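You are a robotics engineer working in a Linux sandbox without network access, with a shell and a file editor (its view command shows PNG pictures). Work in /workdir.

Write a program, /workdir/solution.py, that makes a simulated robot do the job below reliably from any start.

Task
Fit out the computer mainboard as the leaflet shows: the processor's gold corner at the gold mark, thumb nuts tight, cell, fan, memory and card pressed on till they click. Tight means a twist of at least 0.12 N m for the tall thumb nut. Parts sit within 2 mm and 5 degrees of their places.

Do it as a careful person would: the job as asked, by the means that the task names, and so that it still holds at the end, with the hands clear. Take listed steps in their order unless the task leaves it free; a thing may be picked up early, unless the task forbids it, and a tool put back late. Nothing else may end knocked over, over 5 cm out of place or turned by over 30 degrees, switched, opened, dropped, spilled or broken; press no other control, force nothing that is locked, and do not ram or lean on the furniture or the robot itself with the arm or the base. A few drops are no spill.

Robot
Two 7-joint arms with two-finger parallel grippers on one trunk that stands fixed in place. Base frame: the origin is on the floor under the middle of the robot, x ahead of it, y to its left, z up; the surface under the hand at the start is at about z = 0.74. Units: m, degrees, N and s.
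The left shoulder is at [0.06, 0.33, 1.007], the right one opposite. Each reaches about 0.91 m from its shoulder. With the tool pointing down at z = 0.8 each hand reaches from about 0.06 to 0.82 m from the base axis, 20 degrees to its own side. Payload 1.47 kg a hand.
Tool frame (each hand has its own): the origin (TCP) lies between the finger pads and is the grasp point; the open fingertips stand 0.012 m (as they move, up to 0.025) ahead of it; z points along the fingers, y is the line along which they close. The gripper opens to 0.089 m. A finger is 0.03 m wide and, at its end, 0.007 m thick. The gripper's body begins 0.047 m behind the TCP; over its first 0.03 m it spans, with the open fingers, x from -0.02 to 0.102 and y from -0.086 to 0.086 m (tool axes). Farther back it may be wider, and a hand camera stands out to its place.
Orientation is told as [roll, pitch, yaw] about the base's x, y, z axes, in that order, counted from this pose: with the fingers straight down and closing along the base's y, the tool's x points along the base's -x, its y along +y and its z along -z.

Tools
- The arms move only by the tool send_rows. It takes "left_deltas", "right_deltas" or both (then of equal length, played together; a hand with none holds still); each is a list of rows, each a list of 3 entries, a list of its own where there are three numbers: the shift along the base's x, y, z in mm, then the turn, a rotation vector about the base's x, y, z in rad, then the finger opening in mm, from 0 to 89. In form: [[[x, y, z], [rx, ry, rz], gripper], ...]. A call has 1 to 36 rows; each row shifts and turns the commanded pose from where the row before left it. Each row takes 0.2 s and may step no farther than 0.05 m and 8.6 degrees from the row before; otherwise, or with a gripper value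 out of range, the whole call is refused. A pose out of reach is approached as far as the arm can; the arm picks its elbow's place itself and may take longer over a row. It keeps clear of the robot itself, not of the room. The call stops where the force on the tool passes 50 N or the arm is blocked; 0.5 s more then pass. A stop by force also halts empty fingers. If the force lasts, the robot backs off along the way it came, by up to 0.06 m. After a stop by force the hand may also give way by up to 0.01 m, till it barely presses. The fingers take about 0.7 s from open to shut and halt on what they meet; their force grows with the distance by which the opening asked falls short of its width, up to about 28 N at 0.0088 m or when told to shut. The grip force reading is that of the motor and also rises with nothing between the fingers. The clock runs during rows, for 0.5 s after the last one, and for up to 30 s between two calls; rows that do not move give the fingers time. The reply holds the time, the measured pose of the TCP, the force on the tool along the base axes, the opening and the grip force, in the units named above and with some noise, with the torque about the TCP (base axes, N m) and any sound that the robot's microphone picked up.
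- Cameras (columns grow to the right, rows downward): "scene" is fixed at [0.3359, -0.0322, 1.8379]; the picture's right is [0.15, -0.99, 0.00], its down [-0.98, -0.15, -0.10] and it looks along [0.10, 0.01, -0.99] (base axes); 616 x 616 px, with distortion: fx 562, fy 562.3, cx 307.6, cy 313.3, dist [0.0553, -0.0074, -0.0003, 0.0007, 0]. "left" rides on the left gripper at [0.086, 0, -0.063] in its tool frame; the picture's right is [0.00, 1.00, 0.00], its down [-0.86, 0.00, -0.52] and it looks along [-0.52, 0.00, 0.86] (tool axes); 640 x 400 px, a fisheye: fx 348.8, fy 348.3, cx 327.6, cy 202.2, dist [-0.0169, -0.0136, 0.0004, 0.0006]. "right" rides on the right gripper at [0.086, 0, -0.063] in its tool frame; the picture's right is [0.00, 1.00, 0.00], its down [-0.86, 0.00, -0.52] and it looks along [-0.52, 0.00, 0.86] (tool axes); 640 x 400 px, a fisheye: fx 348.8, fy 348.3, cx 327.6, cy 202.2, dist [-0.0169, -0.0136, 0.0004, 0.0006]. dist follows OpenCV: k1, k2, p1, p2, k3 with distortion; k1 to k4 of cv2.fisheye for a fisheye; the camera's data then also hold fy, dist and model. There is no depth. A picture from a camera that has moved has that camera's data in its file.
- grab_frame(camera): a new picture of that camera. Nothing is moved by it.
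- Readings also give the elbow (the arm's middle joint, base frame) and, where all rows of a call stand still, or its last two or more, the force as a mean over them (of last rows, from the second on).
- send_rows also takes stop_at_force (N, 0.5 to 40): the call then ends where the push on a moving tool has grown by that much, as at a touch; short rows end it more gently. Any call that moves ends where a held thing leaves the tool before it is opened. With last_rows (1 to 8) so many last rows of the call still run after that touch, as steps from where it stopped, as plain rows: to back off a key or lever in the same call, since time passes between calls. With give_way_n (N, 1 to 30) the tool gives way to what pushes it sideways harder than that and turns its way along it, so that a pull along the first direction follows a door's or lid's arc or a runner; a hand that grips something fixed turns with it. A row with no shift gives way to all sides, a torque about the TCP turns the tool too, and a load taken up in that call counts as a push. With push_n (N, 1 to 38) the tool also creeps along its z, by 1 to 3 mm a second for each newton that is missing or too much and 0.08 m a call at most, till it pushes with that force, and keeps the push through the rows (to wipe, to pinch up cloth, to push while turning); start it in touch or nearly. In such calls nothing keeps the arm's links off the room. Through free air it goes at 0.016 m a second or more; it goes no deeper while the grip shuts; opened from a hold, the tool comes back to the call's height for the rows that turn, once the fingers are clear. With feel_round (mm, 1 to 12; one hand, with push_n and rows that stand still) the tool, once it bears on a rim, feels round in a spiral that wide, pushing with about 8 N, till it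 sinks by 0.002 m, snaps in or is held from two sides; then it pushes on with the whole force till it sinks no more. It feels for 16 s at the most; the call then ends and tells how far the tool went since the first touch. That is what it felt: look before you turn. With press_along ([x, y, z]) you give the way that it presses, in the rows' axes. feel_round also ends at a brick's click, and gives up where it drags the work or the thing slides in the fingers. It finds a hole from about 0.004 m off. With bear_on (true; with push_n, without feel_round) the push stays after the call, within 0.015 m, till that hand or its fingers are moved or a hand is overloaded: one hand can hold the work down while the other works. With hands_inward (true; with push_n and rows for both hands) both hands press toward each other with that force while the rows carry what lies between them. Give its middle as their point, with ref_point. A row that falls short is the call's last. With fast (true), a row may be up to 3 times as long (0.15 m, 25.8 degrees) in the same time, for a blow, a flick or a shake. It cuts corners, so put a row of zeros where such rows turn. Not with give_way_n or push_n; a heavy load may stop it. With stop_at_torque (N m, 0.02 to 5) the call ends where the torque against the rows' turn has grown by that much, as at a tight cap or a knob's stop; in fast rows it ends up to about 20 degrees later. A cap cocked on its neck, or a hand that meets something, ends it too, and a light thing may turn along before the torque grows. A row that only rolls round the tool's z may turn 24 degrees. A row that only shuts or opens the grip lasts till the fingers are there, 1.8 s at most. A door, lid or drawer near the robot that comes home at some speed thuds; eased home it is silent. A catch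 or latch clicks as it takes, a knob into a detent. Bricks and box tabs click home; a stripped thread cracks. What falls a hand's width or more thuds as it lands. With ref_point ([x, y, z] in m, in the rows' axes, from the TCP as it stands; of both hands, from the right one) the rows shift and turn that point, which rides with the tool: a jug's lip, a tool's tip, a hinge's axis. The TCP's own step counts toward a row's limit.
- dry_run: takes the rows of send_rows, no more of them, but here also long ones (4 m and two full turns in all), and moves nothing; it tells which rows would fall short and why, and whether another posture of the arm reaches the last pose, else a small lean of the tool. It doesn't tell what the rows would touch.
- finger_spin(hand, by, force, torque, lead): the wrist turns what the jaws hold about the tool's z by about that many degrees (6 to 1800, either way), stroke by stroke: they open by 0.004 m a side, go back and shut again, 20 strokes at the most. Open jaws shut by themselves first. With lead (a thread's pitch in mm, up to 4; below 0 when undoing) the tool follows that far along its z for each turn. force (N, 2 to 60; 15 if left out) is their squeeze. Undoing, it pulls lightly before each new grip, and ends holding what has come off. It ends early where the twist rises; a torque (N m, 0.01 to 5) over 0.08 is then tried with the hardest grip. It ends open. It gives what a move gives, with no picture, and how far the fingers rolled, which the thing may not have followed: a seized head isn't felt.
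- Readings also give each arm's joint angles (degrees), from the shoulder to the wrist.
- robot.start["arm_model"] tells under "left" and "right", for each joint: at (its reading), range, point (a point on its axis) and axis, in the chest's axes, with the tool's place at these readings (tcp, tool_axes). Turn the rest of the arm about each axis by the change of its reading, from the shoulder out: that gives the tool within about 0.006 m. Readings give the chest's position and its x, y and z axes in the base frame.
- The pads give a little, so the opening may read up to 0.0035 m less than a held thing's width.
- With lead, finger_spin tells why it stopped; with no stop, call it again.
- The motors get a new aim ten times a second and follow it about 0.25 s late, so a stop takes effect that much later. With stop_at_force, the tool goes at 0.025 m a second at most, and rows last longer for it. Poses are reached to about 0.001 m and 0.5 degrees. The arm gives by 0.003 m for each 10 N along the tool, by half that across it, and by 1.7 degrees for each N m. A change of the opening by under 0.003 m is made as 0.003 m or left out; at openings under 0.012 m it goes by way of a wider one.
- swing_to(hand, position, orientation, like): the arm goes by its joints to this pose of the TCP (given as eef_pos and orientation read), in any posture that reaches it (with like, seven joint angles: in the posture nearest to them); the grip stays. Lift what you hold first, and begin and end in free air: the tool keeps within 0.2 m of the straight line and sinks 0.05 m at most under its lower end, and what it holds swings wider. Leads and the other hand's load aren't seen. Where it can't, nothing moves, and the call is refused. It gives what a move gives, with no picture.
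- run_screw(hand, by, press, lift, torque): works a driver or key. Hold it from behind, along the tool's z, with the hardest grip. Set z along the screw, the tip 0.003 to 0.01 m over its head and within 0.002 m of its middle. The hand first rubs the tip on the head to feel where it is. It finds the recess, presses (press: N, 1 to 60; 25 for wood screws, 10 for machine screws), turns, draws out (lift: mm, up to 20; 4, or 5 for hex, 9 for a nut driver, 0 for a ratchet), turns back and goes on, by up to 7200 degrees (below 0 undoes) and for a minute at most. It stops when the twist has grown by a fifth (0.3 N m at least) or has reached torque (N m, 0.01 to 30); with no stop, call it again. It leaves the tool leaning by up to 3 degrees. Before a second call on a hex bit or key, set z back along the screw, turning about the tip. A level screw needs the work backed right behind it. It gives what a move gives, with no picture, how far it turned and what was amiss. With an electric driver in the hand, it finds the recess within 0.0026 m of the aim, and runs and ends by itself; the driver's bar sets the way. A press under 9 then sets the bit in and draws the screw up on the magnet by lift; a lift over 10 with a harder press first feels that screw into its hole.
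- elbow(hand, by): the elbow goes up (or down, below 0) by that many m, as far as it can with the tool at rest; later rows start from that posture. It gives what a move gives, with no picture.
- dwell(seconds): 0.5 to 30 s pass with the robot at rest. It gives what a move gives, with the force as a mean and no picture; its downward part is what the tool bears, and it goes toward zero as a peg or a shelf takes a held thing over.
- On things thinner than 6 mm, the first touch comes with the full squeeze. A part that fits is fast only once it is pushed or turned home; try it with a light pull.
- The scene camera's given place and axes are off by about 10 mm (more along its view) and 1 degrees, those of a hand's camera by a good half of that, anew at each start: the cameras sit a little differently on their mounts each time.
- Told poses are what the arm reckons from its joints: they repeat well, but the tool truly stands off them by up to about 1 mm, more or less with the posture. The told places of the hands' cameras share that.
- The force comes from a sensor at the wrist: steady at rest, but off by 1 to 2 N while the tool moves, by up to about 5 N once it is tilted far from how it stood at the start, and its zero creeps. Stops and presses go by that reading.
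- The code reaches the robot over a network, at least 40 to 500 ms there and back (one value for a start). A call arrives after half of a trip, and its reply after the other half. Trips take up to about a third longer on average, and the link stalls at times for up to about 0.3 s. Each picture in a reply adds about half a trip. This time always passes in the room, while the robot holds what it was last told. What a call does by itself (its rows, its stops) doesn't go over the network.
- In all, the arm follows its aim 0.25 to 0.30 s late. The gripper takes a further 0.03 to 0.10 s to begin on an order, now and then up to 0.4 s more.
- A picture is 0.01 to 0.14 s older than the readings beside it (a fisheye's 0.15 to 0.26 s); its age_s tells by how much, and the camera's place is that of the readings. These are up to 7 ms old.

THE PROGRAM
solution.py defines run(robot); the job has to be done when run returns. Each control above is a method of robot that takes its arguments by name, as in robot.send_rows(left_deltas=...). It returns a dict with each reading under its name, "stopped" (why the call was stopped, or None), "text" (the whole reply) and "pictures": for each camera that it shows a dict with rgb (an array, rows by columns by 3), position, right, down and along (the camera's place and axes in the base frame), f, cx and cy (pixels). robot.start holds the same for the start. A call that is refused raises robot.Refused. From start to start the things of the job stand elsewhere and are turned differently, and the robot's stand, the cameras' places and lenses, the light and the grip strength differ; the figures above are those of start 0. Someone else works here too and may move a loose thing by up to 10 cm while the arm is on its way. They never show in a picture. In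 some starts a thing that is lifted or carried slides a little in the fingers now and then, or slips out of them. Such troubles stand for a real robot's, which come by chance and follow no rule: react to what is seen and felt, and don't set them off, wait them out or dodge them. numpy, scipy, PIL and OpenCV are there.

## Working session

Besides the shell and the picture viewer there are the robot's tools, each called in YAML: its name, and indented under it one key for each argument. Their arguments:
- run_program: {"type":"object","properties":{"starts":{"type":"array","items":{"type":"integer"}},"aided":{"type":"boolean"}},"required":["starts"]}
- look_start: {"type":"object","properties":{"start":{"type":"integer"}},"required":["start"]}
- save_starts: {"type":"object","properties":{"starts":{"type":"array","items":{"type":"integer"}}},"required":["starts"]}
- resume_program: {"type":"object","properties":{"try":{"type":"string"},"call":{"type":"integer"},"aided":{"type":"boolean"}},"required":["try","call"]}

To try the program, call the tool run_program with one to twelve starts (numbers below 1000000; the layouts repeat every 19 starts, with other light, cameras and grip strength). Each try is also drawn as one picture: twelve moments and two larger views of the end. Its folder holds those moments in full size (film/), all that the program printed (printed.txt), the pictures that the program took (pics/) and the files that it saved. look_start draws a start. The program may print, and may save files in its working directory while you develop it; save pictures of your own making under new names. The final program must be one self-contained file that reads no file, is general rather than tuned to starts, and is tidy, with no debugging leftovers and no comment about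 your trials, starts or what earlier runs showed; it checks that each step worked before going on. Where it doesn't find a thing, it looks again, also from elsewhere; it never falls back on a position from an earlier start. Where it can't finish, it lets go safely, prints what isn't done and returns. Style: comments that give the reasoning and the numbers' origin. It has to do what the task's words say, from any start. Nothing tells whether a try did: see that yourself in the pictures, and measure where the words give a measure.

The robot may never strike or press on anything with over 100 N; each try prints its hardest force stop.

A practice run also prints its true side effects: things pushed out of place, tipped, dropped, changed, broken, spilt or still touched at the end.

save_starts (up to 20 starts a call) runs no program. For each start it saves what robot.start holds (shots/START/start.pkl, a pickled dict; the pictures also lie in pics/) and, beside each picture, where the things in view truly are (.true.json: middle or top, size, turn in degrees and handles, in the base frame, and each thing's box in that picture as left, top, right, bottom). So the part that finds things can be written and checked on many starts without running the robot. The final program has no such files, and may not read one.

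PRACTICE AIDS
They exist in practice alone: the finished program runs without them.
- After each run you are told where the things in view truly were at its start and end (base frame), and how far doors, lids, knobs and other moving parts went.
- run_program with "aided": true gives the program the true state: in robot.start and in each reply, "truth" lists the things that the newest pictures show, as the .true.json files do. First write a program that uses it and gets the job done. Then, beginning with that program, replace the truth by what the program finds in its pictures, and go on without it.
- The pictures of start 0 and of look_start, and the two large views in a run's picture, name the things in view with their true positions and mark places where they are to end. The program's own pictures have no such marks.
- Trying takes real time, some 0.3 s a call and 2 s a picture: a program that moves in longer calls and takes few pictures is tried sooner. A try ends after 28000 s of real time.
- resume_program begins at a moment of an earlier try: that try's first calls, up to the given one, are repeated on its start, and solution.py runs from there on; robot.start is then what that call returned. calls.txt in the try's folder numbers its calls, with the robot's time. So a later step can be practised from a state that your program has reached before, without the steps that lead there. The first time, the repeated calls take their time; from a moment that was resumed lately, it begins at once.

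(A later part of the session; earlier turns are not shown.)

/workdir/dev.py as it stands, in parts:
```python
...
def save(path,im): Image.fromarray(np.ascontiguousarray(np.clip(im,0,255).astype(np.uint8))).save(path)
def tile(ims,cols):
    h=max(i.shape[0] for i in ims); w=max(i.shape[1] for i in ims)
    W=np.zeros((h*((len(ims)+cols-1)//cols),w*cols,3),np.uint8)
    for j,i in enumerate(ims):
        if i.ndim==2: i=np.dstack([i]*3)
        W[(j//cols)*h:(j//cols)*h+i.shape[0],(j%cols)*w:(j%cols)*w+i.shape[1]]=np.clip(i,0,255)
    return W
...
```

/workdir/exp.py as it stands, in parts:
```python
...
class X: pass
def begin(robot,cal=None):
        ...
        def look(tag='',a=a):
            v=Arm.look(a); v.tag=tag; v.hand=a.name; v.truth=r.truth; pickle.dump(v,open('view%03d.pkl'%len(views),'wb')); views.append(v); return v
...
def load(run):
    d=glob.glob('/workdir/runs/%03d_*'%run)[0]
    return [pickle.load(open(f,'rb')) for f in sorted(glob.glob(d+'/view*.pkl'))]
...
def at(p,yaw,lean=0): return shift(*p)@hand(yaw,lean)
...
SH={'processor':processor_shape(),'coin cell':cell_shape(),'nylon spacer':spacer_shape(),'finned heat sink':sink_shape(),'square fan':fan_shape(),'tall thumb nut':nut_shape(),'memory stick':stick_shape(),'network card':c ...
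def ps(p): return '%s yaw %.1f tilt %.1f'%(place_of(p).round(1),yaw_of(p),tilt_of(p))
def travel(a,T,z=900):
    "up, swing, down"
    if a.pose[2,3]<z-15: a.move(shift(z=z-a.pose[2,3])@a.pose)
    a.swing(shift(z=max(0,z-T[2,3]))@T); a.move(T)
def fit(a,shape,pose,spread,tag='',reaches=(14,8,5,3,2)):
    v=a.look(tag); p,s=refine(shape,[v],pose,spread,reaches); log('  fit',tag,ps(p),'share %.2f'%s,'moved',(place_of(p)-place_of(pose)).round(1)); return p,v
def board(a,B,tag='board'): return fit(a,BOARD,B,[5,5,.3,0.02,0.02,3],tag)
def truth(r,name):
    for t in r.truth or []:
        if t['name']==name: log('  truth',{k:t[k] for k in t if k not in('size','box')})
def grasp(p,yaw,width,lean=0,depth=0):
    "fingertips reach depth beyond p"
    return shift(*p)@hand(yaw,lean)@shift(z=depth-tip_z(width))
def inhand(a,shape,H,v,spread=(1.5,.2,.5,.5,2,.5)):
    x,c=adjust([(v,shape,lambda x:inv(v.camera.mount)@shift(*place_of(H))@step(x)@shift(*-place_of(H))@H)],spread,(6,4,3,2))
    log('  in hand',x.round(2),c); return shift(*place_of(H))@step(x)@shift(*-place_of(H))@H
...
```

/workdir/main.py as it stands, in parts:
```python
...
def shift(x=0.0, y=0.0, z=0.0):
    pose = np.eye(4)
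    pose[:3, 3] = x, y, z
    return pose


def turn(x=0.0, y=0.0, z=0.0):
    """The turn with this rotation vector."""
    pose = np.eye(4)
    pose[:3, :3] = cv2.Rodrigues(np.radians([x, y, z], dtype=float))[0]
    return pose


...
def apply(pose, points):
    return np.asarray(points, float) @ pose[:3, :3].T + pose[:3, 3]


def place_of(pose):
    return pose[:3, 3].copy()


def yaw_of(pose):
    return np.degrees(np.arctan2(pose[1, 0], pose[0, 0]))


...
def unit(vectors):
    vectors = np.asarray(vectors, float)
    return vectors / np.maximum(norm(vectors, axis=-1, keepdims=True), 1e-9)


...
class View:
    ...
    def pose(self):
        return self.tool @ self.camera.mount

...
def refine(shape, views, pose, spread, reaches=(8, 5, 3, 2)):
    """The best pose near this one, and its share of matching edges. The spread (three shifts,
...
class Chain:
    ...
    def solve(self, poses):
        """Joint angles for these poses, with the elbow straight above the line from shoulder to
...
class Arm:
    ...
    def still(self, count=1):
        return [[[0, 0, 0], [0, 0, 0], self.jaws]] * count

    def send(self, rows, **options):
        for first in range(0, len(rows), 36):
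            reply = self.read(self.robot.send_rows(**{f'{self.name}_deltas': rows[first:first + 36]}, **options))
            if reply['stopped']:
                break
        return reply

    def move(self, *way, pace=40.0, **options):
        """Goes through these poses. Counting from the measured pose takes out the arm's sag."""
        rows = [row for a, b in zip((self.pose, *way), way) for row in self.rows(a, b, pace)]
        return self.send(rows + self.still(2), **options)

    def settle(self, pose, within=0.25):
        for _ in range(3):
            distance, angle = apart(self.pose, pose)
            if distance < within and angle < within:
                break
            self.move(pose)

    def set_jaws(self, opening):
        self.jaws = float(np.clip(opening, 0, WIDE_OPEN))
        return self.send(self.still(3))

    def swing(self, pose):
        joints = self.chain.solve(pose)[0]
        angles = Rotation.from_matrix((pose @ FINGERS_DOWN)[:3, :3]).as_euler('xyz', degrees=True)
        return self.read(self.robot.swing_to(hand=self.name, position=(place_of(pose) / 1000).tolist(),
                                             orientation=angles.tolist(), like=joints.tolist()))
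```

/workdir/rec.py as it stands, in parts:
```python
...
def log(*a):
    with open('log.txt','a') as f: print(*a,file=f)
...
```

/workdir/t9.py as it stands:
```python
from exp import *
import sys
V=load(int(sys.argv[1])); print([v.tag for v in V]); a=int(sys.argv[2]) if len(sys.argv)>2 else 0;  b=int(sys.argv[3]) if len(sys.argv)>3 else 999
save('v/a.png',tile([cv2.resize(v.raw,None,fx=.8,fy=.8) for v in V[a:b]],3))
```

View /workdir/v/a.png

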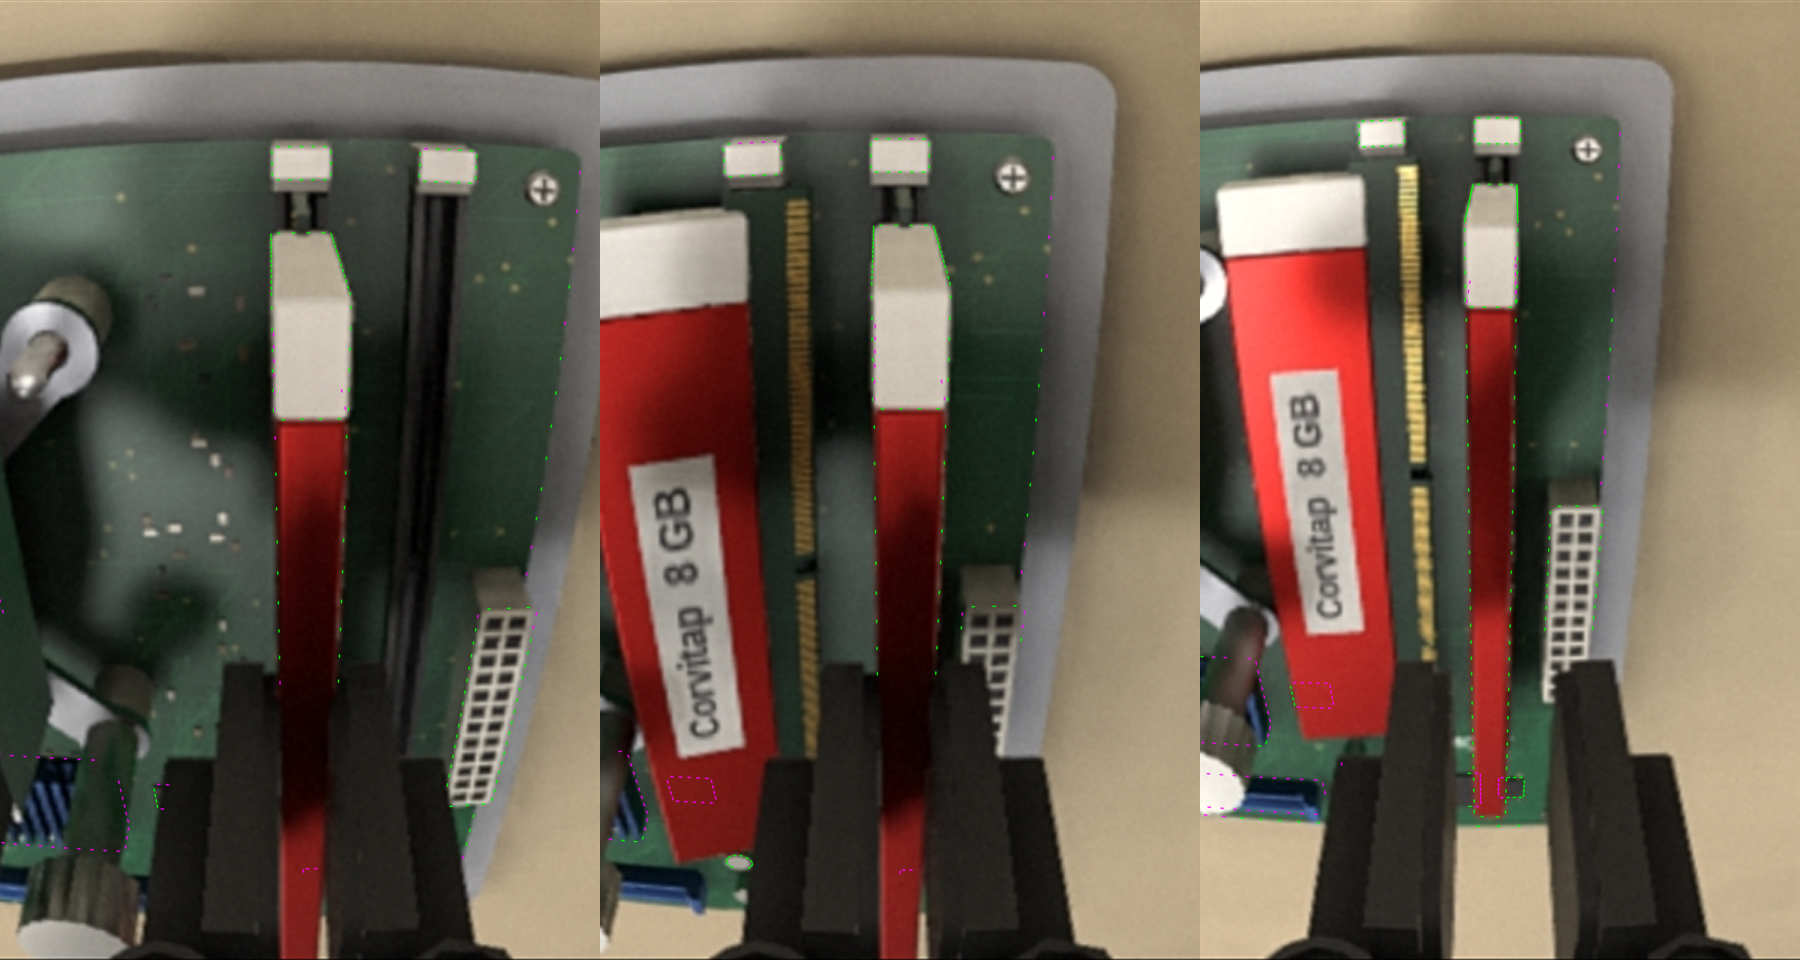

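```bash
cd /workdir; sed -n 333,338p runs/013_start0/calls.txt; cat > solution.py <<'EOF'
import sys; sys.path.insert(0,'/workdir')
from exp import *
def run(robot):
    r,L,R,V=begin(robot,'/workdir/cal0.pkl')
    B=shift(629.3,20.9,756.8)@turn(z=-88.1); R.jaws=0
    S=SH['memory stick']
    B,v=board(R,B); P,s=refine(S,[v],B@shift(53.8,22.4,13.5),[1,1,.3,1,1,1]); H=inv(R.pose)@P
    L.jaws=80; L.swing(at([470,40,880],170,-20)); L.move(at([520,-20,815],170,-20)); L.look('side')
    for y in (22,21,23):
        T=B@shift(54,y,11)@inv(H); R.move(shift(z=3)@T); R.move(T); R.settle(T,.35)
        v=R.look('in'); H=inhand(R,S,H,v); log('Y',y,ps(inv(B)@R.pose@H))
        for k in range(12):
            rep=R.send([[[0,0,-1],[0,0,0],0]]+R.still(2)); log('   at',ps(inv(B)@R.pose@H))
            if R.force[2]>7: break
        v=R.look('down'); H2=inhand(R,S,H,v,(1.5,.2,1,.5,4,.5)); L.look('side'); log('   is',ps(inv(B)@R.pose@H2))
        R.move(shift(z=12)@R.pose); v=R.look('up'); H=inhand(R,S,H,v,(1.5,.2,1,.5,4,.5))
EOF
```

```text
333 622.1 s send_rows
334 622.5 s grab_frame
335 624.3 s send_rows
336 624.7 s grab_frame
337 627.0 s send_rows
338 628.6 s send_rows
```

resume_program:
  try: "013_start0"
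  call: 335
  aided: true

```text
start 0: the program ran to its end; ended at 713 s after 62 calls; force stops 0; side effects: mb memory0 is still touched; picture: runs/014_start0/film.png
truly, at the start (base frame, m): computer mainboard middle [0.629, 0.021, 0.761], turned -88.0 degrees; processor middle [0.56, 0.205, 0.753], turned -90.0 degrees; finned heat sink middle [0.524, -0.182, 0.759], turned 176.0 degrees; nylon spacer middle [0.718, 0.228, 0.75], turned -31.0 degrees; nylon spacer middle [0.618, 0.328, 0.75], turned 126.0 degrees; nylon spacer middle [0.388, 0.355, 0.746], turned 30.0 degrees; nylon spacer middle [0.423, 0.043, 0.746], turned 33.0 degrees; coin cell middle [0.56, 0.29, 0.753], turned -90.0 degrees; tall thumb nut middle [0.711, 0.417, 0.747], turned -5.0 degrees; tall thumb nut middle [0.666, 0.306, 0.752], turned -138.0 degrees; tall thumb nut middle [0.664, 0.257, 0.752], turned -75.0 degrees; tall thumb nut middle [0.77, 0.211, 0.747], turned -8.0 degrees; square fan middle [0.394, -0.282, 0.747], turned 132.0 degrees; memory stick middle [0.679, -0.189, 0.761], turned -83.0 degrees; memory stick middle [0.684, -0.231, 0.761], turned -83.0 degrees; network card middle [0.636, -0.314, 0.752], turned -105.0 degrees
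truly, at the end (base frame, m): computer mainboard middle [0.63, 0.021, 0.761], turned -88.0 degrees; processor middle [0.661, 0.04, 0.762], turned -88.0 degrees; finned heat sink middle [0.661, 0.04, 0.783], turned 92.0 degrees; nylon spacer middle [0.7, 0.003, 0.762], turned -25.0 degrees; nylon spacer middle [0.698, 0.079, 0.762], turned 106.0 degrees; nylon spacer middle [0.624, 0.001, 0.762], turned 22.0 degrees; nylon spacer middle [0.622, 0.076, 0.762], turned 30.0 degrees; coin cell middle [0.586, 0.077, 0.759], turned -88.0 degrees; tall thumb nut middle [0.625, 0.001, 0.793], turned 107.0 degrees; tall thumb nut middle [0.664, 0.308, 0.751], turned 157.0 degrees; tall thumb nut middle [0.666, 0.257, 0.751], turned -10.0 degrees; tall thumb nut middle [0.77, 0.211, 0.747], turned -8.0 degrees; square fan middle [0.661, 0.04, 0.806], turned 92.0 degrees; memory stick middle [0.655, -0.032, 0.788], turned -88.0 degrees; memory stick middle [0.684, -0.231, 0.761], turned -83.0 degrees; network card middle [0.636, -0.314, 0.752], turned -105.0 degrees
```

```bash
cd /workdir; ./lg 14 | paste -sd'\n' | sed -e ':a;N;$!ba;s/\n   at/ at/g' | sed 's/g0.0  -> \[[^]]*\] \[[^]]*\]//' | cut -c1-200; python t9.py 14
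```

```text
  fit board [629.2  20.8 756.8] yaw -88.1 tilt 0.0 share 0.29 moved [-0.1 -0.1 -0. ]
#2 L swing   -> [470.1,39.3,879.8] [0.1,-19.8,-10.1] F [0.1,-0.5,0.1] T [0.07,0.03,0.01] o24.0 0.1  
#3 L 5 [ 49.9 -59.3 -64.8] g80.0  -> [519.8,-19.6,814.8] [-0.1,-20.3,-9.9] F [-0.2,0.1,-0.3] T [0.0,-0.02,-0.01] o80.1 0.0  
#5 R 3 [-0.6  0.1  0.5] 1deg  F [0.6,0.0,-1.5] T [-0.02,0.09,-0.01] o6.9 27.0  
#6 R 3 [ 0.2  0.1 -3.5]  F [0.2,0.1,-0.8] T [-0.03,0.04,-0.01] o6.9 27.1  
#7 R 3 [-0.3 -0.2  0.4] 1deg  F [0.7,0.2,-1.0] T [-0.04,0.11,-0.01] o6.9 27.3  
  in hand [-0.16 -0.02  0.04  0.02 -0.15  0.01] [[72.   63.18]]
Y 22 [54.1 21.8 11.2] yaw 0.0 tilt 0.3
#9 R 3 [ 0  0 -1]  F [0.5,-0.1,-0.8] T [0.0,0.07,-0.01] o6.9 28.6   at [54.  21.8 10.1] yaw 0.0 tilt 0.3
#10 R 3 [ 0  0 -1]  F [0.4,0.1,-1.2] T [-0.03,0.08,-0.01] o6.9 27.9   at [54.1 21.7  9. ] yaw 0.0 tilt 0.3
#11 R 3 [ 0  0 -1]  F [-1.9,0.0,1.0] T [-0.01,0.05,-0.01] o6.9 28.0   at [53.6 21.3  8.7] yaw 0.1 tilt 0.3
#12 R 3 [ 0  0 -1]  F [-2.3,0.4,1.3] T [-0.01,0.03,0.01] o6.9 28.0   at [53.7 21.3  8.7] yaw 0.1 tilt 0.3
#13 R 3 [ 0  0 -1]  F [-1.0,0.1,1.7] T [-0.04,0.05,0.0] o6.9 28.0   at [53.8 21.1  7.7] yaw 0.0 tilt 0.3
#14 R 3 [ 0  0 -1]  F [-1.2,-0.2,2.5] T [-0.03,0.06,-0.02] o6.9 27.9   at [53.7 21.2  7.3] yaw 0.0 tilt 0.2
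#15 R 3 [ 0  0 -1]  F [-2.1,0.2,3.6] T [0.0,0.06,-0.02] o6.9 27.8   at [53.6 21.3  6.8] yaw 0.1 tilt 0.2
#16 R 3 [ 0  0 -1]  F [-3.3,-0.4,5.7] T [-0.05,0.07,-0.05] o6.9 27.9   at [53.5 21.3  6.6] yaw 0.0 tilt 0.1
#17 R 3 [ 0  0 -1]  F [-3.5,-0.2,5.8] T [-0.08,0.05,-0.04] o6.9 27.8   at [53.5 21.3  6.6] yaw 0.0 tilt 0.1
#18 R 3 [ 0  0 -1]  F [-6.3,-1.3,7.8] T [-0.08,0.05,-0.06] o6.9 28.0   at [53.3 21.4  6.4] yaw 0.0 tilt 0.1
  in hand [ 0.16 -0.01  0.15 -0.16  0.25  0.14] [[72.   61.74]]
   is [53.3 21.6  6.3] yaw -0.1 tilt 0.2
#21 R 3 [ 0.  0. 12.]  F [0.7,0.4,-1.6] T [-0.07,0.11,-0.02] o6.9 28.1  
  in hand [ 0.21 -0.02  0.1  -0.19  0.32  0.14] [[72.   61.14]]
#23 R 3 [-0.5  0.3  1.6]  F [0.5,-0.1,-1.2] T [0.01,0.09,-0.02] o6.9 27.8  
#24 R 3 [-0.2 -0.8 -3.7]  F [0.4,0.1,-1.2] T [-0.03,0.06,-0.02] o6.9 27.4  
#25 R 3 [-0.5  0.2  0. ]  F [0.6,0.1,-1.1] T [-0.03,0.11,-0.01] o6.9 27.6  
#26 R 3 [0.9 0.3 0.3]  F [0.4,-0.1,-1.3] T [0.0,0.06,-0.01] o6.9 28.1  
#27 R 3 [-0.7 -0.3  0.1]  F [0.2,0.1,-1.1] T [-0.04,0.04,-0.02] o6.9 27.8  
  in hand [ 0.   -0.01  0.03 -0.13  0.02  0.05] [[72.   63.19]]
Y 21 [53.8 20.5 11.8] yaw -0.1 tilt 0.2
#29 R 3 [ 0  0 -1]  F [0.4,-0.3,-1.0] T [0.02,0.07,-0.01] o6.9 27.4   at [53.6 20.6 10.5] yaw -0.1 tilt 0.2
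#30 R 3 [ 0  0 -1]  F [0.4,-0.1,-0.9] T [-0.01,0.07,-0.01] o6.9 27.2   at [53.6 20.5  9.4] yaw -0.1 tilt 0.2
#31 R 3 [ 0  0 -1]  F [2.3,0.4,-0.5] T [-0.09,0.09,-0.01] o6.9 27.5   at [53.7 21.5  8.9] yaw -0.1 tilt 0.2
#32 R 3 [ 0  0 -1]  F [1.5,0.5,-0.1] T [-0.06,0.07,-0.01] o6.9 27.5   at [53.6 21.3  8.1] yaw -0.1 tilt 0.2
#33 R 3 [ 0  0 -1]  F [3.0,0.5,1.1] T [0.0,0.1,-0.03] o6.9 27.9   at [53.7 21.4  7.4] yaw -0.1 tilt 0.2
#34 R 3 [ 0  0 -1]  F [1.0,-0.2,2.2] T [-0.02,0.1,-0.02] o6.9 27.8   at [53.6 21.5  6.9] yaw -0.1 tilt 0.2
#35 R 3 [ 0  0 -1]  F [2.7,0.1,2.4] T [0.01,0.15,-0.02] o6.9 27.5   at [53.8 21.5  7. ] yaw -0.1 tilt 0.2
#36 R 3 [ 0  0 -1]  F [-0.1,-1.1,3.9] T [0.0,0.1,-0.02] o6.9 27.5   at [53.7 21.6  6.7] yaw -0.1 tilt 0.2
#37 R 3 [ 0  0 -1]  F [0.9,-0.5,5.3] T [-0.08,0.12,-0.03] o6.9 27.4   at [53.7 21.6  6.5] yaw -0.1 tilt 0.2
#38 R 3 [ 0  0 -1]  F [-2.3,-2.0,7.2] T [-0.08,0.08,-0.04] o6.9 28.4   at [53.5 21.4  6.2] yaw -0.1 tilt 0.2
  in hand [-0.03  0.    0.07 -0.11  0.    0.09] [[72.  62.9]]
   is [53.5 21.4  6.2] yaw -0.2 tilt 0.2
#41 R 3 [ 0.  0. 12.]  F [0.5,0.0,-1.6] T [-0.03,0.09,-0.02] o6.9 27.6  
  in hand [-0.02  0.    0.09 -0.12  0.02  0.08] [[72.  62.4]]
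#43 R 3 [ 2.7 -0.2  0.4]  F [0.5,-0.1,-1.0] T [0.0,0.08,-0.01] o6.9 28.0  
#44 R 3 [-0.1  0.5 -2.4]  F [0.8,-0.1,-1.0] T [0.0,0.11,-0.02] o6.9 28.2  
#45 R 3 [ 0.1 -0.7 -0.3] 1deg  F [0.6,-0.2,-1.4] T [0.0,0.1,-0.02] o6.9 28.1  
#46 R 3 [-1.   0.4  0.2]  F [0.4,-0.1,-1.0] T [-0.01,0.07,-0.02] o6.9 28.2  
#47 R 3 [-0.   0.5  0.1]  F [0.4,-0.2,-1.5] T [0.01,0.06,-0.02] o6.9 28.0  
  in hand [-0.06  0.01  0.02 -0.07 -0.03  0.02] [[72.   62.84]]
Y 23 [54.  22.4 11.6] yaw -0.1 tilt 0.3
#49 R 3 [ 0  0 -1]  F [0.4,-0.3,-1.5] T [0.01,0.06,-0.01] o6.9 27.9   at [54.  22.4 10.2] yaw -0.1 tilt 0.3
#50 R 3 [ 0  0 -1]  F [0.4,0.1,-1.1] T [-0.04,0.07,-0.01] o6.9 27.9   at [53.6 22.4  9. ] yaw -0.1 tilt 0.3
#51 R 3 [ 0  0 -1]  F [0.4,-0.2,-1.1] T [0.01,0.05,-0.01] o6.9 27.6   at [53.1 22.9  8.6] yaw -0.1 tilt 0.3
#52 R 3 [ 0  0 -1]  F [0.5,-0.6,-0.8] T [-0.05,0.12,0.02] o6.9 27.8   at [53.2 22.3  7.5] yaw -0.1 tilt 0.4
#53 R 3 [ 0  0 -1]  F [-3.3,-1.6,1.2] T [-0.12,0.12,0.03] o6.9 27.9   at [53.  20.6  6.8] yaw -0.0 tilt 0.4
#54 R 3 [ 0  0 -1]  F [-2.7,-1.9,1.8] T [-0.1,0.11,0.04] o6.9 27.9   at [53.1 20.6  6.8] yaw -0.0 tilt 0.5
#55 R 3 [ 0  0 -1]  F [-3.5,-2.2,3.0] T [-0.15,0.1,0.05] o6.9 27.5   at [53.1 20.7  6.7] yaw -0.0 tilt 0.5
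#56 R 3 [ 0  0 -1]  F [-4.7,-2.7,4.3] T [-0.15,0.03,0.04] o6.9 28.1   at [53.  20.8  6.5] yaw -0.0 tilt 0.5
#57 R 3 [ 0  0 -1]  F [-5.6,-3.2,5.9] T [-0.16,0.08,0.06] o6.9 28.5   at [52.8 20.8  6.5] yaw 0.1 tilt 0.5
#58 R 3 [ 0  0 -1]  F [-6.2,-3.6,7.7] T [-0.22,0.13,0.06] o6.9 27.4   at [52.9 20.9  6.4] yaw 0.1 tilt 0.6
  in hand [-0.05 -0.01 -0.1  -0.16  1.04  0.07] [[70.   45.54]]
   is [52.9 20.8  6.5] yaw -0.0 tilt 1.4
#61 R 3 [ 0.  0. 12.]  F [0.7,0.0,-1.2] T [-0.03,0.12,-0.01] o6.9 27.9  
  in hand [ 0.44 -0.01 -0.08 -0.18  2.62  0.05] [[70.   50.23]]
['board', 'side', 'in', 'down', 'side', 'up', 'in', 'down', 'side', 'up', 'in', 'down', 'side', 'up']
```

View /workdir/v/a.png

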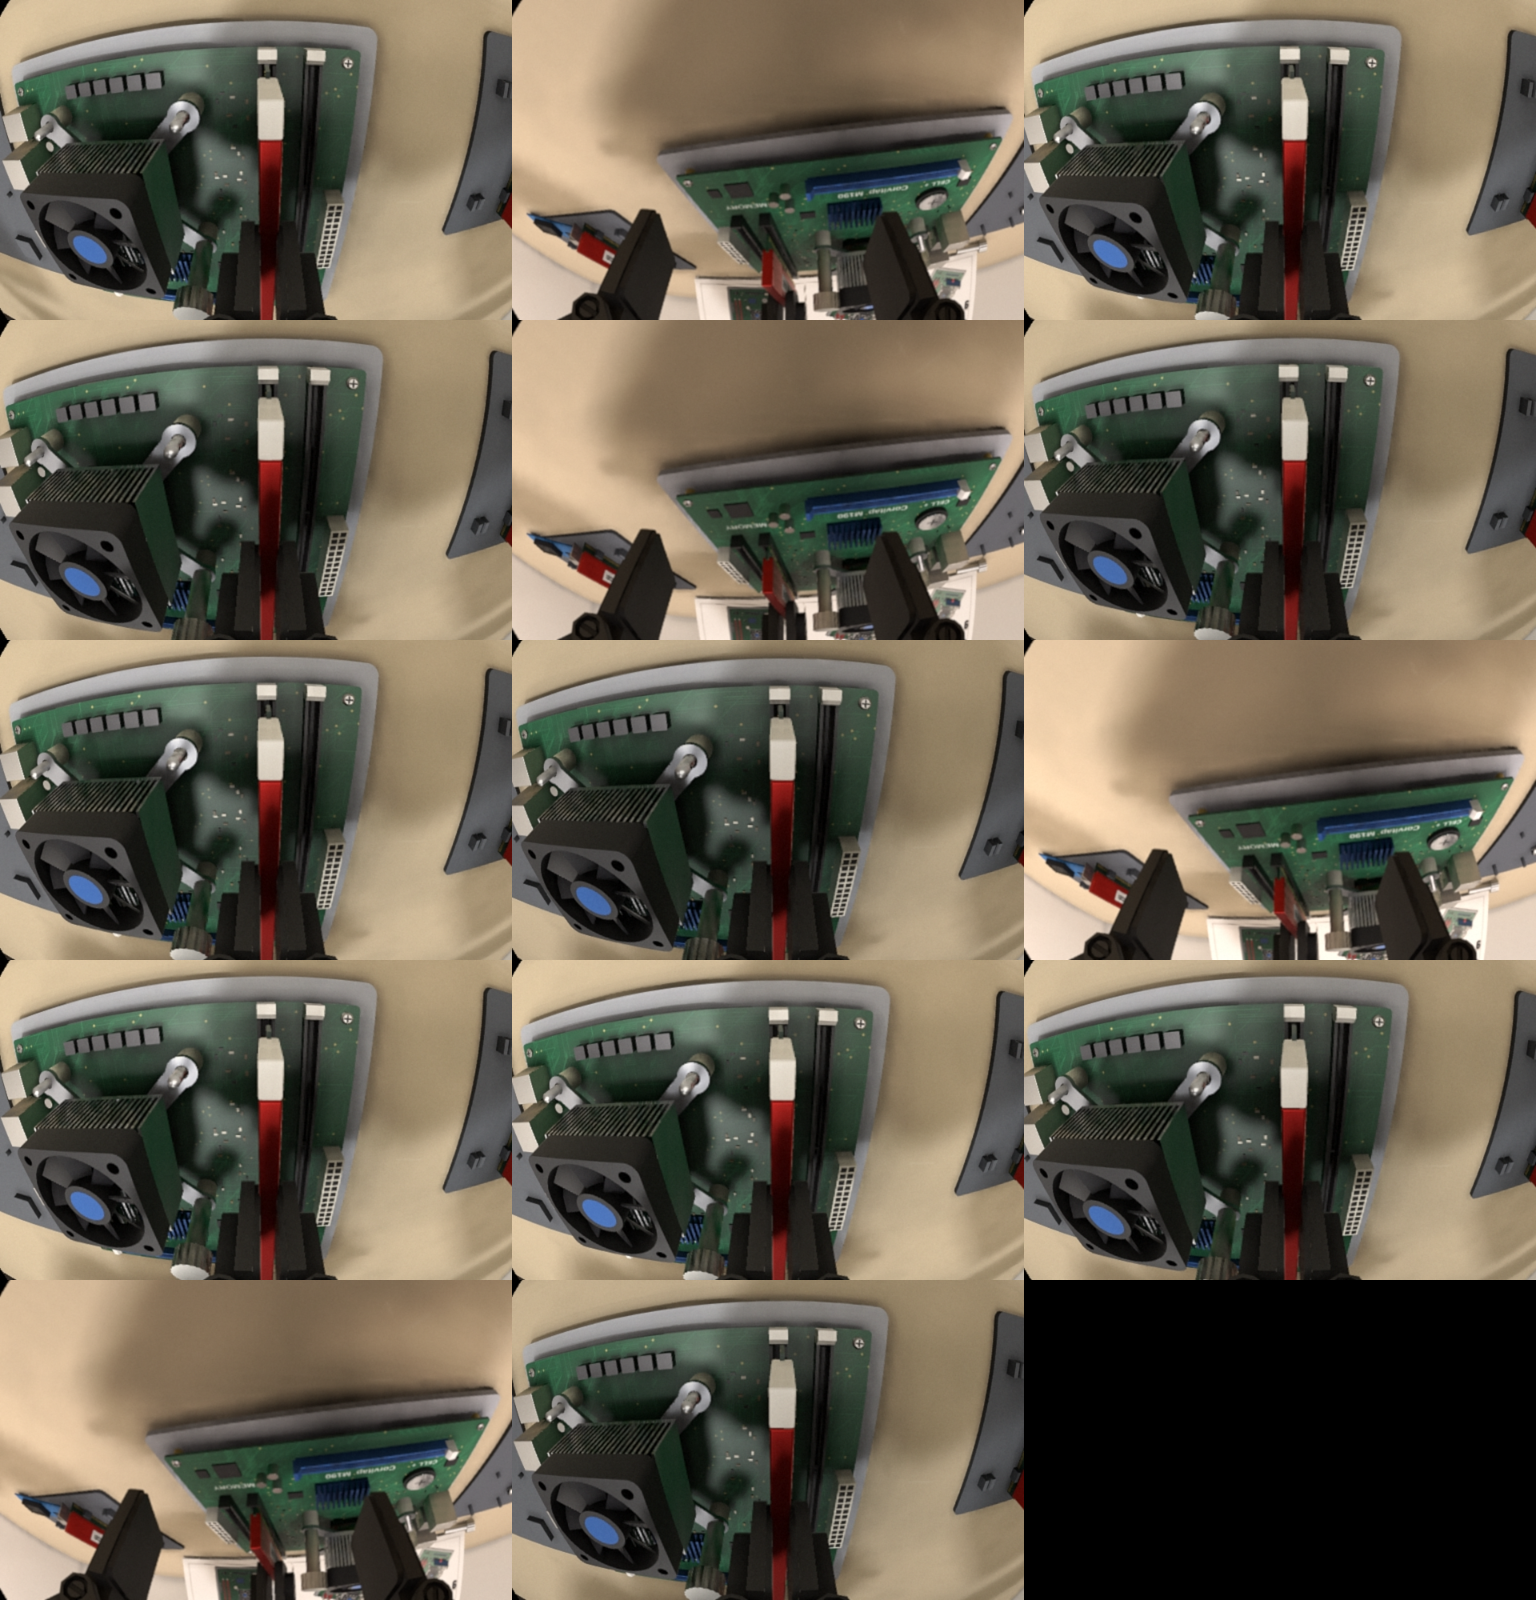

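```bash
cd /workdir; cat > solution.py <<'EOF'
import sys; sys.path.insert(0,'/workdir')
from exp import *
def press(a,goalf,limit=36,dz=3):
    F0=a.force.copy(); out=unit((place_of(a.pose)-a.chain.shoulder)*[1,1,0])
    for k in range(20):
        F=a.force-F0
        d=np.array([0,0,-dz])+0.2*F*[1,1,0]-(0.25*dz*out if F[2]>2 else 0)
        rep=a.send([[(d/2).tolist(),[0,0,0],a.jaws]]*2+a.still(1))
        log('   at',goalf())
        if 'heard' in rep['text'] or a.force[2]>limit: break
    return rep
def run(robot):
    r,L,R,V=begin(robot,'/workdir/cal0.pkl')
    B=shift(629.3,20.9,756.8)@turn(z=-88.1); R.jaws=0
    S=SH['memory stick']
    B,v=board(R,B); P,s=refine(S,[v],B@shift(53.8,22.4,13.5),[1,1,.3,1,1,1]); H=inv(R.pose)@P
    for x in MEMORY_SLOTS:
        T=B@shift(x,21.4,11)@inv(H); R.move(shift(z=3)@T); R.move(T)
        press(R,lambda:ps(inv(B)@R.pose@H))
        v=R.look('down'); H2=inhand(R,S,H,v,(1.5,.2,2,.5,4,.5)); log('   is',ps(inv(B)@R.pose@H2))
        R.set_jaws(13); R.move(shift(z=50)@R.pose); B,v=board(R,B); p,s=refine(S,[v],B@shift(x,21.4,2),[1,1,2,1,1,2]); log('  stick is',ps(inv(B)@p),s); truth(r,'memory stick')
        if x>60: break
        R.jaws=22; P=shift(684,-231,744.3)@turn(z=-83); travel(R,grasp(apply(P,[0,0,60]),7,7))
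        P,v=fit(R,S,P,[3,3,1,3,3,3],'stick')
        G=P@grasp([0,0,25],90,7); R.move(shift(z=15)@G,G); R.set_jaws(0); H=inv(R.pose)@P; H[1,3]=0
        R.move(shift(z=95)@R.pose)
        goal=shift(73,21.4,1); travel(R,shift(z=25)@B@goal@inv(H),880)
        B,v=board(R,B); H=inhand(R,S,H,v)
    # the card
    S=SH['network card']; R.jaws=34; travel(R,at([620,-314,830],0)); v=R.look('card')
    s,P=max((refine(S,[v],shift(636,-315,746)@turn(z=-105+a)@turn(x=90)@shift(7,0,-26),[4,4,2,3,3,5],(14,8,5,3,2))[::-1] for a in (0,90,180,270)),key=lambda a:a[0]); log('card',ps(P),s,P.round(2))
    opts=[P@shift(-47.6,0.8+2,30.6)@turn(x=-90)@grasp([0,0,0],y,19.4) for y in (90,-90)]
    log([yaw_of(o) for o in opts],R.chain.solve(opts))
    pickle.dump(P,open('card.pkl','wb'))
EOF
```

```text
(no output)
```

resume_program:
  try: "013_start0"
  call: 335
  aided: true

```text
start 0: the program ran to its end; ended at 687 s after 42 calls; force stops 0; side effects: none; picture: runs/015_start0/film.png
truly, at the start (base frame, m): computer mainboard middle [0.629, 0.021, 0.761], turned -88.0 degrees; processor middle [0.56, 0.205, 0.753], turned -90.0 degrees; finned heat sink middle [0.524, -0.182, 0.759], turned 176.0 degrees; nylon spacer middle [0.718, 0.228, 0.75], turned -31.0 degrees; nylon spacer middle [0.618, 0.328, 0.75], turned 126.0 degrees; nylon spacer middle [0.388, 0.355, 0.746], turned 30.0 degrees; nylon spacer middle [0.423, 0.043, 0.746], turned 33.0 degrees; coin cell middle [0.56, 0.29, 0.753], turned -90.0 degrees; tall thumb nut middle [0.711, 0.417, 0.747], turned -5.0 degrees; tall thumb nut middle [0.666, 0.306, 0.752], turned -138.0 degrees; tall thumb nut middle [0.664, 0.257, 0.752], turned -75.0 degrees; tall thumb nut middle [0.77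, 0.211, 0.747], turned -8.0 degrees; square fan middle [0.394, -0.282, 0.747], turned 132.0 degrees; memory stick middle [0.679, -0.189, 0.761], turned -83.0 degrees; memory stick middle [0.684, -0.231, 0.761], turned -83.0 degrees; network card middle [0.636, -0.314, 0.752], turned -105.0 degrees
truly, at the end (base frame, m): computer mainboard middle [0.63, 0.021, 0.761], turned -88.0 degrees; processor middle [0.661, 0.04, 0.762], turned -88.0 degrees; finned heat sink middle [0.661, 0.04, 0.783], turned 92.0 degrees; nylon spacer middle [0.698, 0.079, 0.762], turned 106.0 degrees; nylon spacer middle [0.624, 0.001, 0.762], turned 22.0 degrees; nylon spacer middle [0.622, 0.076, 0.762], turned 29.0 degrees; coin cell middle [0.586, 0.078, 0.759], turned -88.0 degrees; tall thumb nut middle [0.625, 0.001, 0.793], turned 107.0 degrees; tall thumb nut middle [0.664, 0.308, 0.751], turned 157.0 degrees; tall thumb nut middle [0.666, 0.257, 0.751], turned -10.0 degrees; tall thumb nut middle [0.77, 0.211, 0.747], turned -8.0 degrees; square fan middle [0.661, 0.04, 0.806], turned 92.0 degrees; memory stick middle [0.653, -0.031, 0.774], turned -88.0 degrees; memory stick middle [0.654, -0.051, 0.775], turned -88.0 degrees; network card middle [0.636, -0.314, 0.752], turned -105.0 degrees; card rest middle [0.688, -0.263, 0.746], turned -83.0 degrees
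```

```bash
cd /workdir; ./lg 15 | paste -sd'\n' | sed -e ':a;N;$!ba;s/\n   at/ at/g' | sed 's/g0.0  -> \[[^]]*\] \[[^]]*\]//' | cut -c1-200; python t9.py 15
```

```text
  fit board [629.2  20.8 756.8] yaw -88.1 tilt 0.0 share 0.29 moved [-0.1 -0.1 -0. ]
#2 R 3 [-1.2  0.1  0.5] 1deg  F [0.2,0.2,-0.9] T [-0.04,0.04,-0.01] o6.9 27.8  
#3 R 3 [-0.5  0.  -3.5]  F [0.4,0.0,-1.0] T [-0.01,0.06,0.0] o6.9 28.2  
#4 R 3 [ 0.  0. -3.]  F [-0.2,0.2,0.3] T [-0.01,0.08,-0.01] o6.9 28.0   at [53.8 21.3  8.3] yaw -0.4 tilt 0.4
#5 R 3 [-0.1  0.  -3. ]  F [-1.1,-0.7,3.0] T [0.02,0.12,-0.01] o6.9 27.8   at [53.8 21.7  7.5] yaw -0.4 tilt 0.4
#6 R 3 [-1.  -0.5 -3. ]  F [-0.5,-1.0,5.6] T [0.0,0.22,0.05] o6.9 27.5   at [53.9 21.6  7.2] yaw -0.3 tilt 0.4
#7 R 3 [-0.8 -0.5 -3. ]  F [-0.4,-0.1,9.1] T [-0.01,0.26,0.08] o6.9 27.9   at [54.3 21.5  6.6] yaw -0.2 tilt 0.6
#8 R 3 [-0.8 -0.4 -3. ]  F [0.1,0.5,9.6] T [-0.04,0.07,0.01] o6.9 28.3   at [54.4 21.3  5. ] yaw -0.1 tilt 0.8
#9 R 3 [-0.7 -0.2 -3. ]  F [-0.9,0.1,13.0] T [-0.08,-0.03,0.03] o6.9 27.7   at [54.4 21.5  4. ] yaw -0.1 tilt 1.0
#10 R 3 [-0.9 -0.3 -3. ]  F [3.0,0.3,13.4] T [0.03,0.32,0.12] o6.9 28.3   at [54.2 21.2  2.4] yaw -0.0 tilt 0.7
#11 R 3 [-0.1 -0.3 -3. ]  F [3.6,0.6,13.7] T [0.01,0.31,0.14] o6.9 28.0 ['heard: snap']  at [54.1 22.1  0.8] yaw 0.1 tilt 0.8
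  in hand [-0.74 -0.03  0.55 -0.17 -1.27 -0.02] [[72.   62.91]]
   is [54.  21.4  0.2] yaw 0.1 tilt 0.5
#13 R 3 [0 0 0] g13.0  -> [652.8,-31.7,807.5] [0.8,1.2,-178.5] F [0.5,-0.2,-0.4] T [0.02,0.07,-0.01] o12.9 0.0  
#14 R 4 [ 0.  0. 50.] g13.0  -> [647.1,-33.4,843.6] [0.8,0.7,-179.0] F [0.2,-0.2,-0.8] T [0.02,0.04,-0.02] o12.9 0.1  
  fit board [629.3  21.3 756.7] yaw -88.1 tilt 0.0 share 0.28 moved [ 0.1  0.5 -0.1]
  stick is [53.9 21.7  0.8] yaw -0.3 tilt 0.5 0.9035546007100874
  truth {'name': 'memory stick','centre': [0.653,-0.032,0.775],'yaw': -88.0,'tilt': 0,'foot_top_z': [0.757,0.792]}
  truth {'name': 'memory stick','centre': [0.684,-0.231,0.761],'yaw': -83.0,'tilt': 3,'foot_top_z': [0.744,0.778]}
#16 R 4 [ 0.   0.  56.4] g22.0  -> [646.9,-33.7,899.8] [1.3,0.8,-178.9] F [0.5,0.0,-0.8] T [-0.01,0.09,-0.01] o21.9 0.1  
#17 R swing   -> [684.1,-232.1,899.7] [-0.2,0.1,-172.8] F [0.2,-0.3,-0.5] T [0.02,0.03,0.0] o21.9 0.0  
#18 R 4 [ -0.1   1.1 -70.7] g22.0  -> [684.0,-230.0,828.6] [0.4,-0.1,-173.3] F [0.4,-0.1,-0.5] T [0.0,0.08,-0.01] o21.9 0.0  
  fit stick [ 683.2 -230.6  744. ] yaw -82.8 tilt 1.8 share 0.60 moved [-0.8  0.4 -0.3]
#20 R 4 [ -0.1  -1.9 -34.9] 2deg g22.0  -> [684.0,-232.4,793.9] [-1.6,-0.7,-172.8] F [0.7,-0.2,-0.9] T [0.02,0.11,-0.01] o21.9 0.0  
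#21 R 3 [0 0 0]  F [0.8,-0.9,-0.2] T [-0.03,0.09,-0.04] o6.9 27.4  
#22 R 5 [ 0.  0. 95.]  F [0.5,-0.2,-0.9] T [0.01,0.08,-0.01] o6.9 27.6  
#23 R swing   -> [653.6,-50.6,881.0] [0.0,0.1,-178.1] F [0.5,-0.4,-1.5] T [0.05,0.08,-0.01] o6.9 27.8  
#24 R 4 [ -0.5  -0.5 -48.1]  F [0.3,-0.1,-1.3] T [0.0,0.06,-0.01] o6.9 27.9  
  fit board [629.5  21.1 756.8] yaw -88.1 tilt 0.0 share 0.31 moved [ 0.2 -0.2  0.1]
  in hand [-0.34  0.03 -0.02  0.29 -0.24 -0.08] [[73.   46.76]]
#26 R 3 [  0.9   0.5 -11. ]  F [0.4,0.0,-1.0] T [-0.01,0.07,-0.02] o6.9 28.3  
#27 R 3 [-0.3 -0.  -3.1]  F [0.8,0.2,-1.0] T [-0.04,0.13,-0.02] o6.9 27.7  
#28 R 3 [ 0.  0. -3.]  F [0.9,-0.3,-0.7] T [0.04,0.07,0.0] o6.9 28.2   at [73.  21.2  8.2] yaw 0.1 tilt 0.0
#29 R 3 [ 0.  -0.1 -3. ]  F [-1.5,-0.6,2.7] T [-0.01,0.04,-0.03] o6.9 27.7   at [72.5 21.   6.8] yaw -0.0 tilt 0.1
#30 R 3 [-1.1 -0.5 -3. ]  F [-0.6,0.1,4.4] T [0.01,0.06,-0.02] o6.9 27.4   at [72.4 20.9  6.3] yaw 0.1 tilt 0.3
#31 R 3 [-1.  -0.3 -3. ]  F [-0.5,-0.3,8.2] T [0.0,0.16,-0.01] o6.9 27.7   at [72.4 21.2  5.9] yaw 0.1 tilt 0.4
#32 R 3 [-0.9 -0.4 -3. ]  F [-0.4,-0.7,11.5] T [-0.03,0.24,0.05] o6.9 28.1   at [72.5 21.2  5.7] yaw 0.2 tilt 0.5
#33 R 3 [-0.9 -0.5 -3. ]  F [0.6,-0.3,12.2] T [-0.01,0.11,0.07] o6.9 27.6   at [72.7 21.1  3.7] yaw 0.2 tilt 0.7
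#34 R 3 [-0.7 -0.4 -3. ]  F [4.0,0.8,12.1] T [-0.02,0.33,0.04] o6.9 27.8 ['heard: snap']  at [73.  21.4  1.3] yaw 0.1 tilt 0.7
  in hand [-0.29  0.01 -0.02  0.2  -0.6  -0.08] [[72.   63.58]]
   is [73.  21.1  1.3] yaw 0.2 tilt 0.7
#36 R 3 [0 0 0] g13.0  -> [653.1,-51.5,808.7] [-0.4,0.8,-178.2] F [0.4,-0.3,0.5] T [-0.02,0.08,-0.01] o12.9 0.1  
#37 R 4 [ 0.  0. 50.] g13.0  -> [648.3,-53.4,846.9] [0.1,0.4,-178.2] F [0.4,-0.1,-0.8] T [-0.01,0.06,-0.02] o12.9 0.0  
  fit board [629.2  21.1 756.8] yaw -88.1 tilt 0.0 share 0.32 moved [-0.3  0.  -0. ]
  stick is [73.  21.5  1.6] yaw 0.0 tilt 0.5 0.8972875866978195
  truth {'name': 'memory stick','centre': [0.653,-0.031,0.774],'yaw': -88.0,'tilt': 5,'foot_top_z': [0.757,0.792]}
  truth {'name': 'memory stick','centre': [0.654,-0.051,0.775],'yaw': -88.0,'tilt': 1,'foot_top_z': [0.757,0.793]}
#39 R 4 [ 0.   0.  53.1] g34.0  -> [648.1,-53.4,900.2] [0.1,0.4,-178.2] F [0.4,0.0,-0.8] T [-0.03,0.07,-0.02] o33.9 0.0  
#40 R swing   -> [619.9,-314.8,900.2] [0.1,0.0,180.0] F [0.7,0.0,-1.4] T [-0.03,0.12,-0.02] o33.9 0.0  
#41 R 4 [  0.1   0.8 -70.2] g34.0  -> [620.0,-312.9,829.4] [0.1,0.0,-180.0] F [0.3,-0.3,-0.6] T [0.02,0.05,-0.01] o33.9 0.1  
card [ 663.9 -329.4  745.6] yaw -105.1 tilt 90.0 0.8035397437033452 [[  -0.26   -0.     -0.97  663.9 ]
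 [  -0.97   -0.01    0.26 -329.4 ]
 [  -0.01    1.      0.    745.61]
 [   0.      0.      0.      1.  ]]
[np.float64(-15.148677705431265),np.float64(164.85132229456875)] [[   5.14   36.7     0.     98.86    0.7    44.3    19.79]
 [   5.14   36.7     0.     98.86    0.7    44.3  -160.21]]
['board', 'down', 'board', 'stick', 'board', 'down', 'board', 'card']
```

View /workdir/v/a.png

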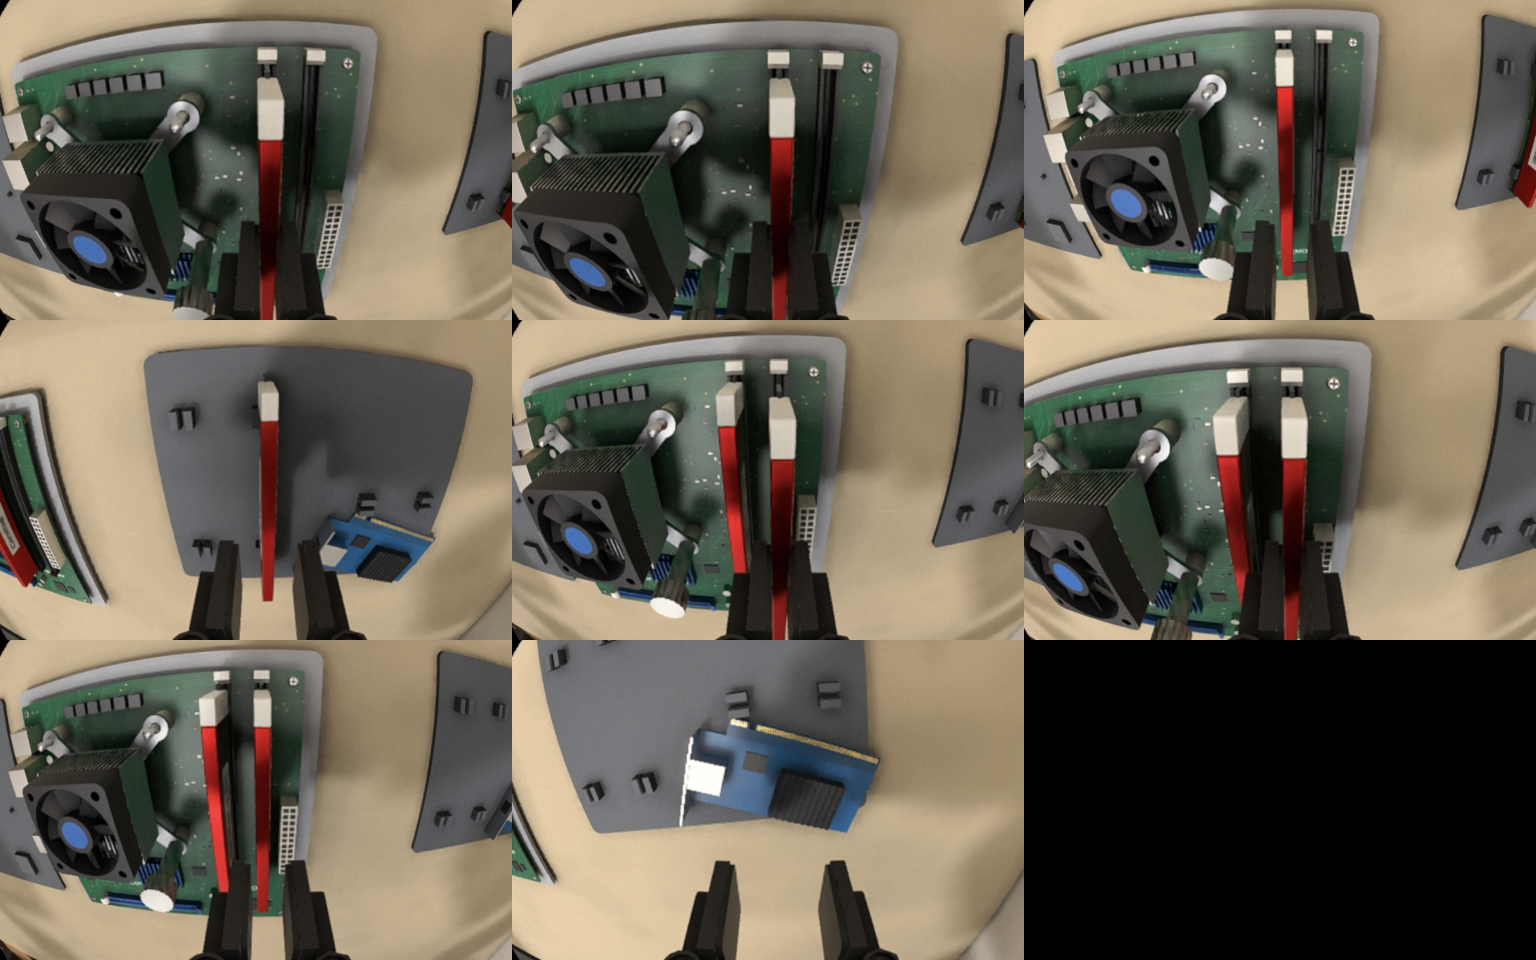

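```bash
cd /workdir; cat > t10.py <<'EOF'
from exp import *
V=load(15); B=shift(629.4,21,756.8)@turn(z=-88.1); S=SH['memory stick']
ims=[]
for i in (2,4,5,6):
    v=V[i]; b,s=refine(BOARD,[v],B,[2,2,.3,0,0,1])
    for x in (54,73):
        p,s=refine(S,[v],b@shift(x,21.4,1),[.3,.3,.5,4,4,.3],(14,8,5,3,2)); q=inv(b)@p; print(i,x,ps(q),np.degrees(q[:2,2]),round(s,2), 'tool',ps(inv(b)@v.tool))
    ims.append(cv2.resize(v.raw[150:400,250:450],None,fx=3,fy=3,interpolation=cv2.INTER_CUBIC))
save('v/a.png',tile(ims[1:],3))
EOF
python t10.py
```

```text
2 54 [54.  21.4  0.9] yaw -0.2 tilt 1.1 [-0.13  1.1 ] 0.86 tool [55.2 16.  86.9] yaw 89.1 tilt 178.9
2 73 [72.9 21.4  1. ] yaw 0.0 tilt 2.5 [-2.03 -1.39] 0.11 tool [55.2 16.  86.9] yaw 89.1 tilt 178.9
4 54 [53.9 21.4  1. ] yaw -0.0 tilt 1.2 [0.12 1.15] 0.51 tool [73.3 20.6 75.1] yaw 89.9 tilt 179.9
4 73 [72.9 21.3  1.2] yaw 0.3 tilt 19.5 [  1.53 -19.06] 0.17 tool [73.3 20.6 75.1] yaw 89.9 tilt 179.9
5 54 [54.  21.4  1. ] yaw -0.0 tilt 1.0 [0.33 0.97] 0.47 tool [73.2 21.3 51.5] yaw 89.9 tilt 179.1
5 73 [72.9 21.4  1. ] yaw 0.1 tilt 0.8 [ 0.79 -0.17] 0.89 tool [73.2 21.3 51.5] yaw 89.9 tilt 179.1
6 54 [53.9 21.5  1. ] yaw 0.1 tilt 4.8 [-4.65  1.2 ] 0.52 tool [75.1 16.7 90.1] yaw 89.9 tilt 179.6
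6 73 [72.9 21.4  1. ] yaw 0.0 tilt 0.6 [0.6  0.22] 0.9 tool [75.1 16.7 90.1] yaw 89.9 tilt 179.6
```

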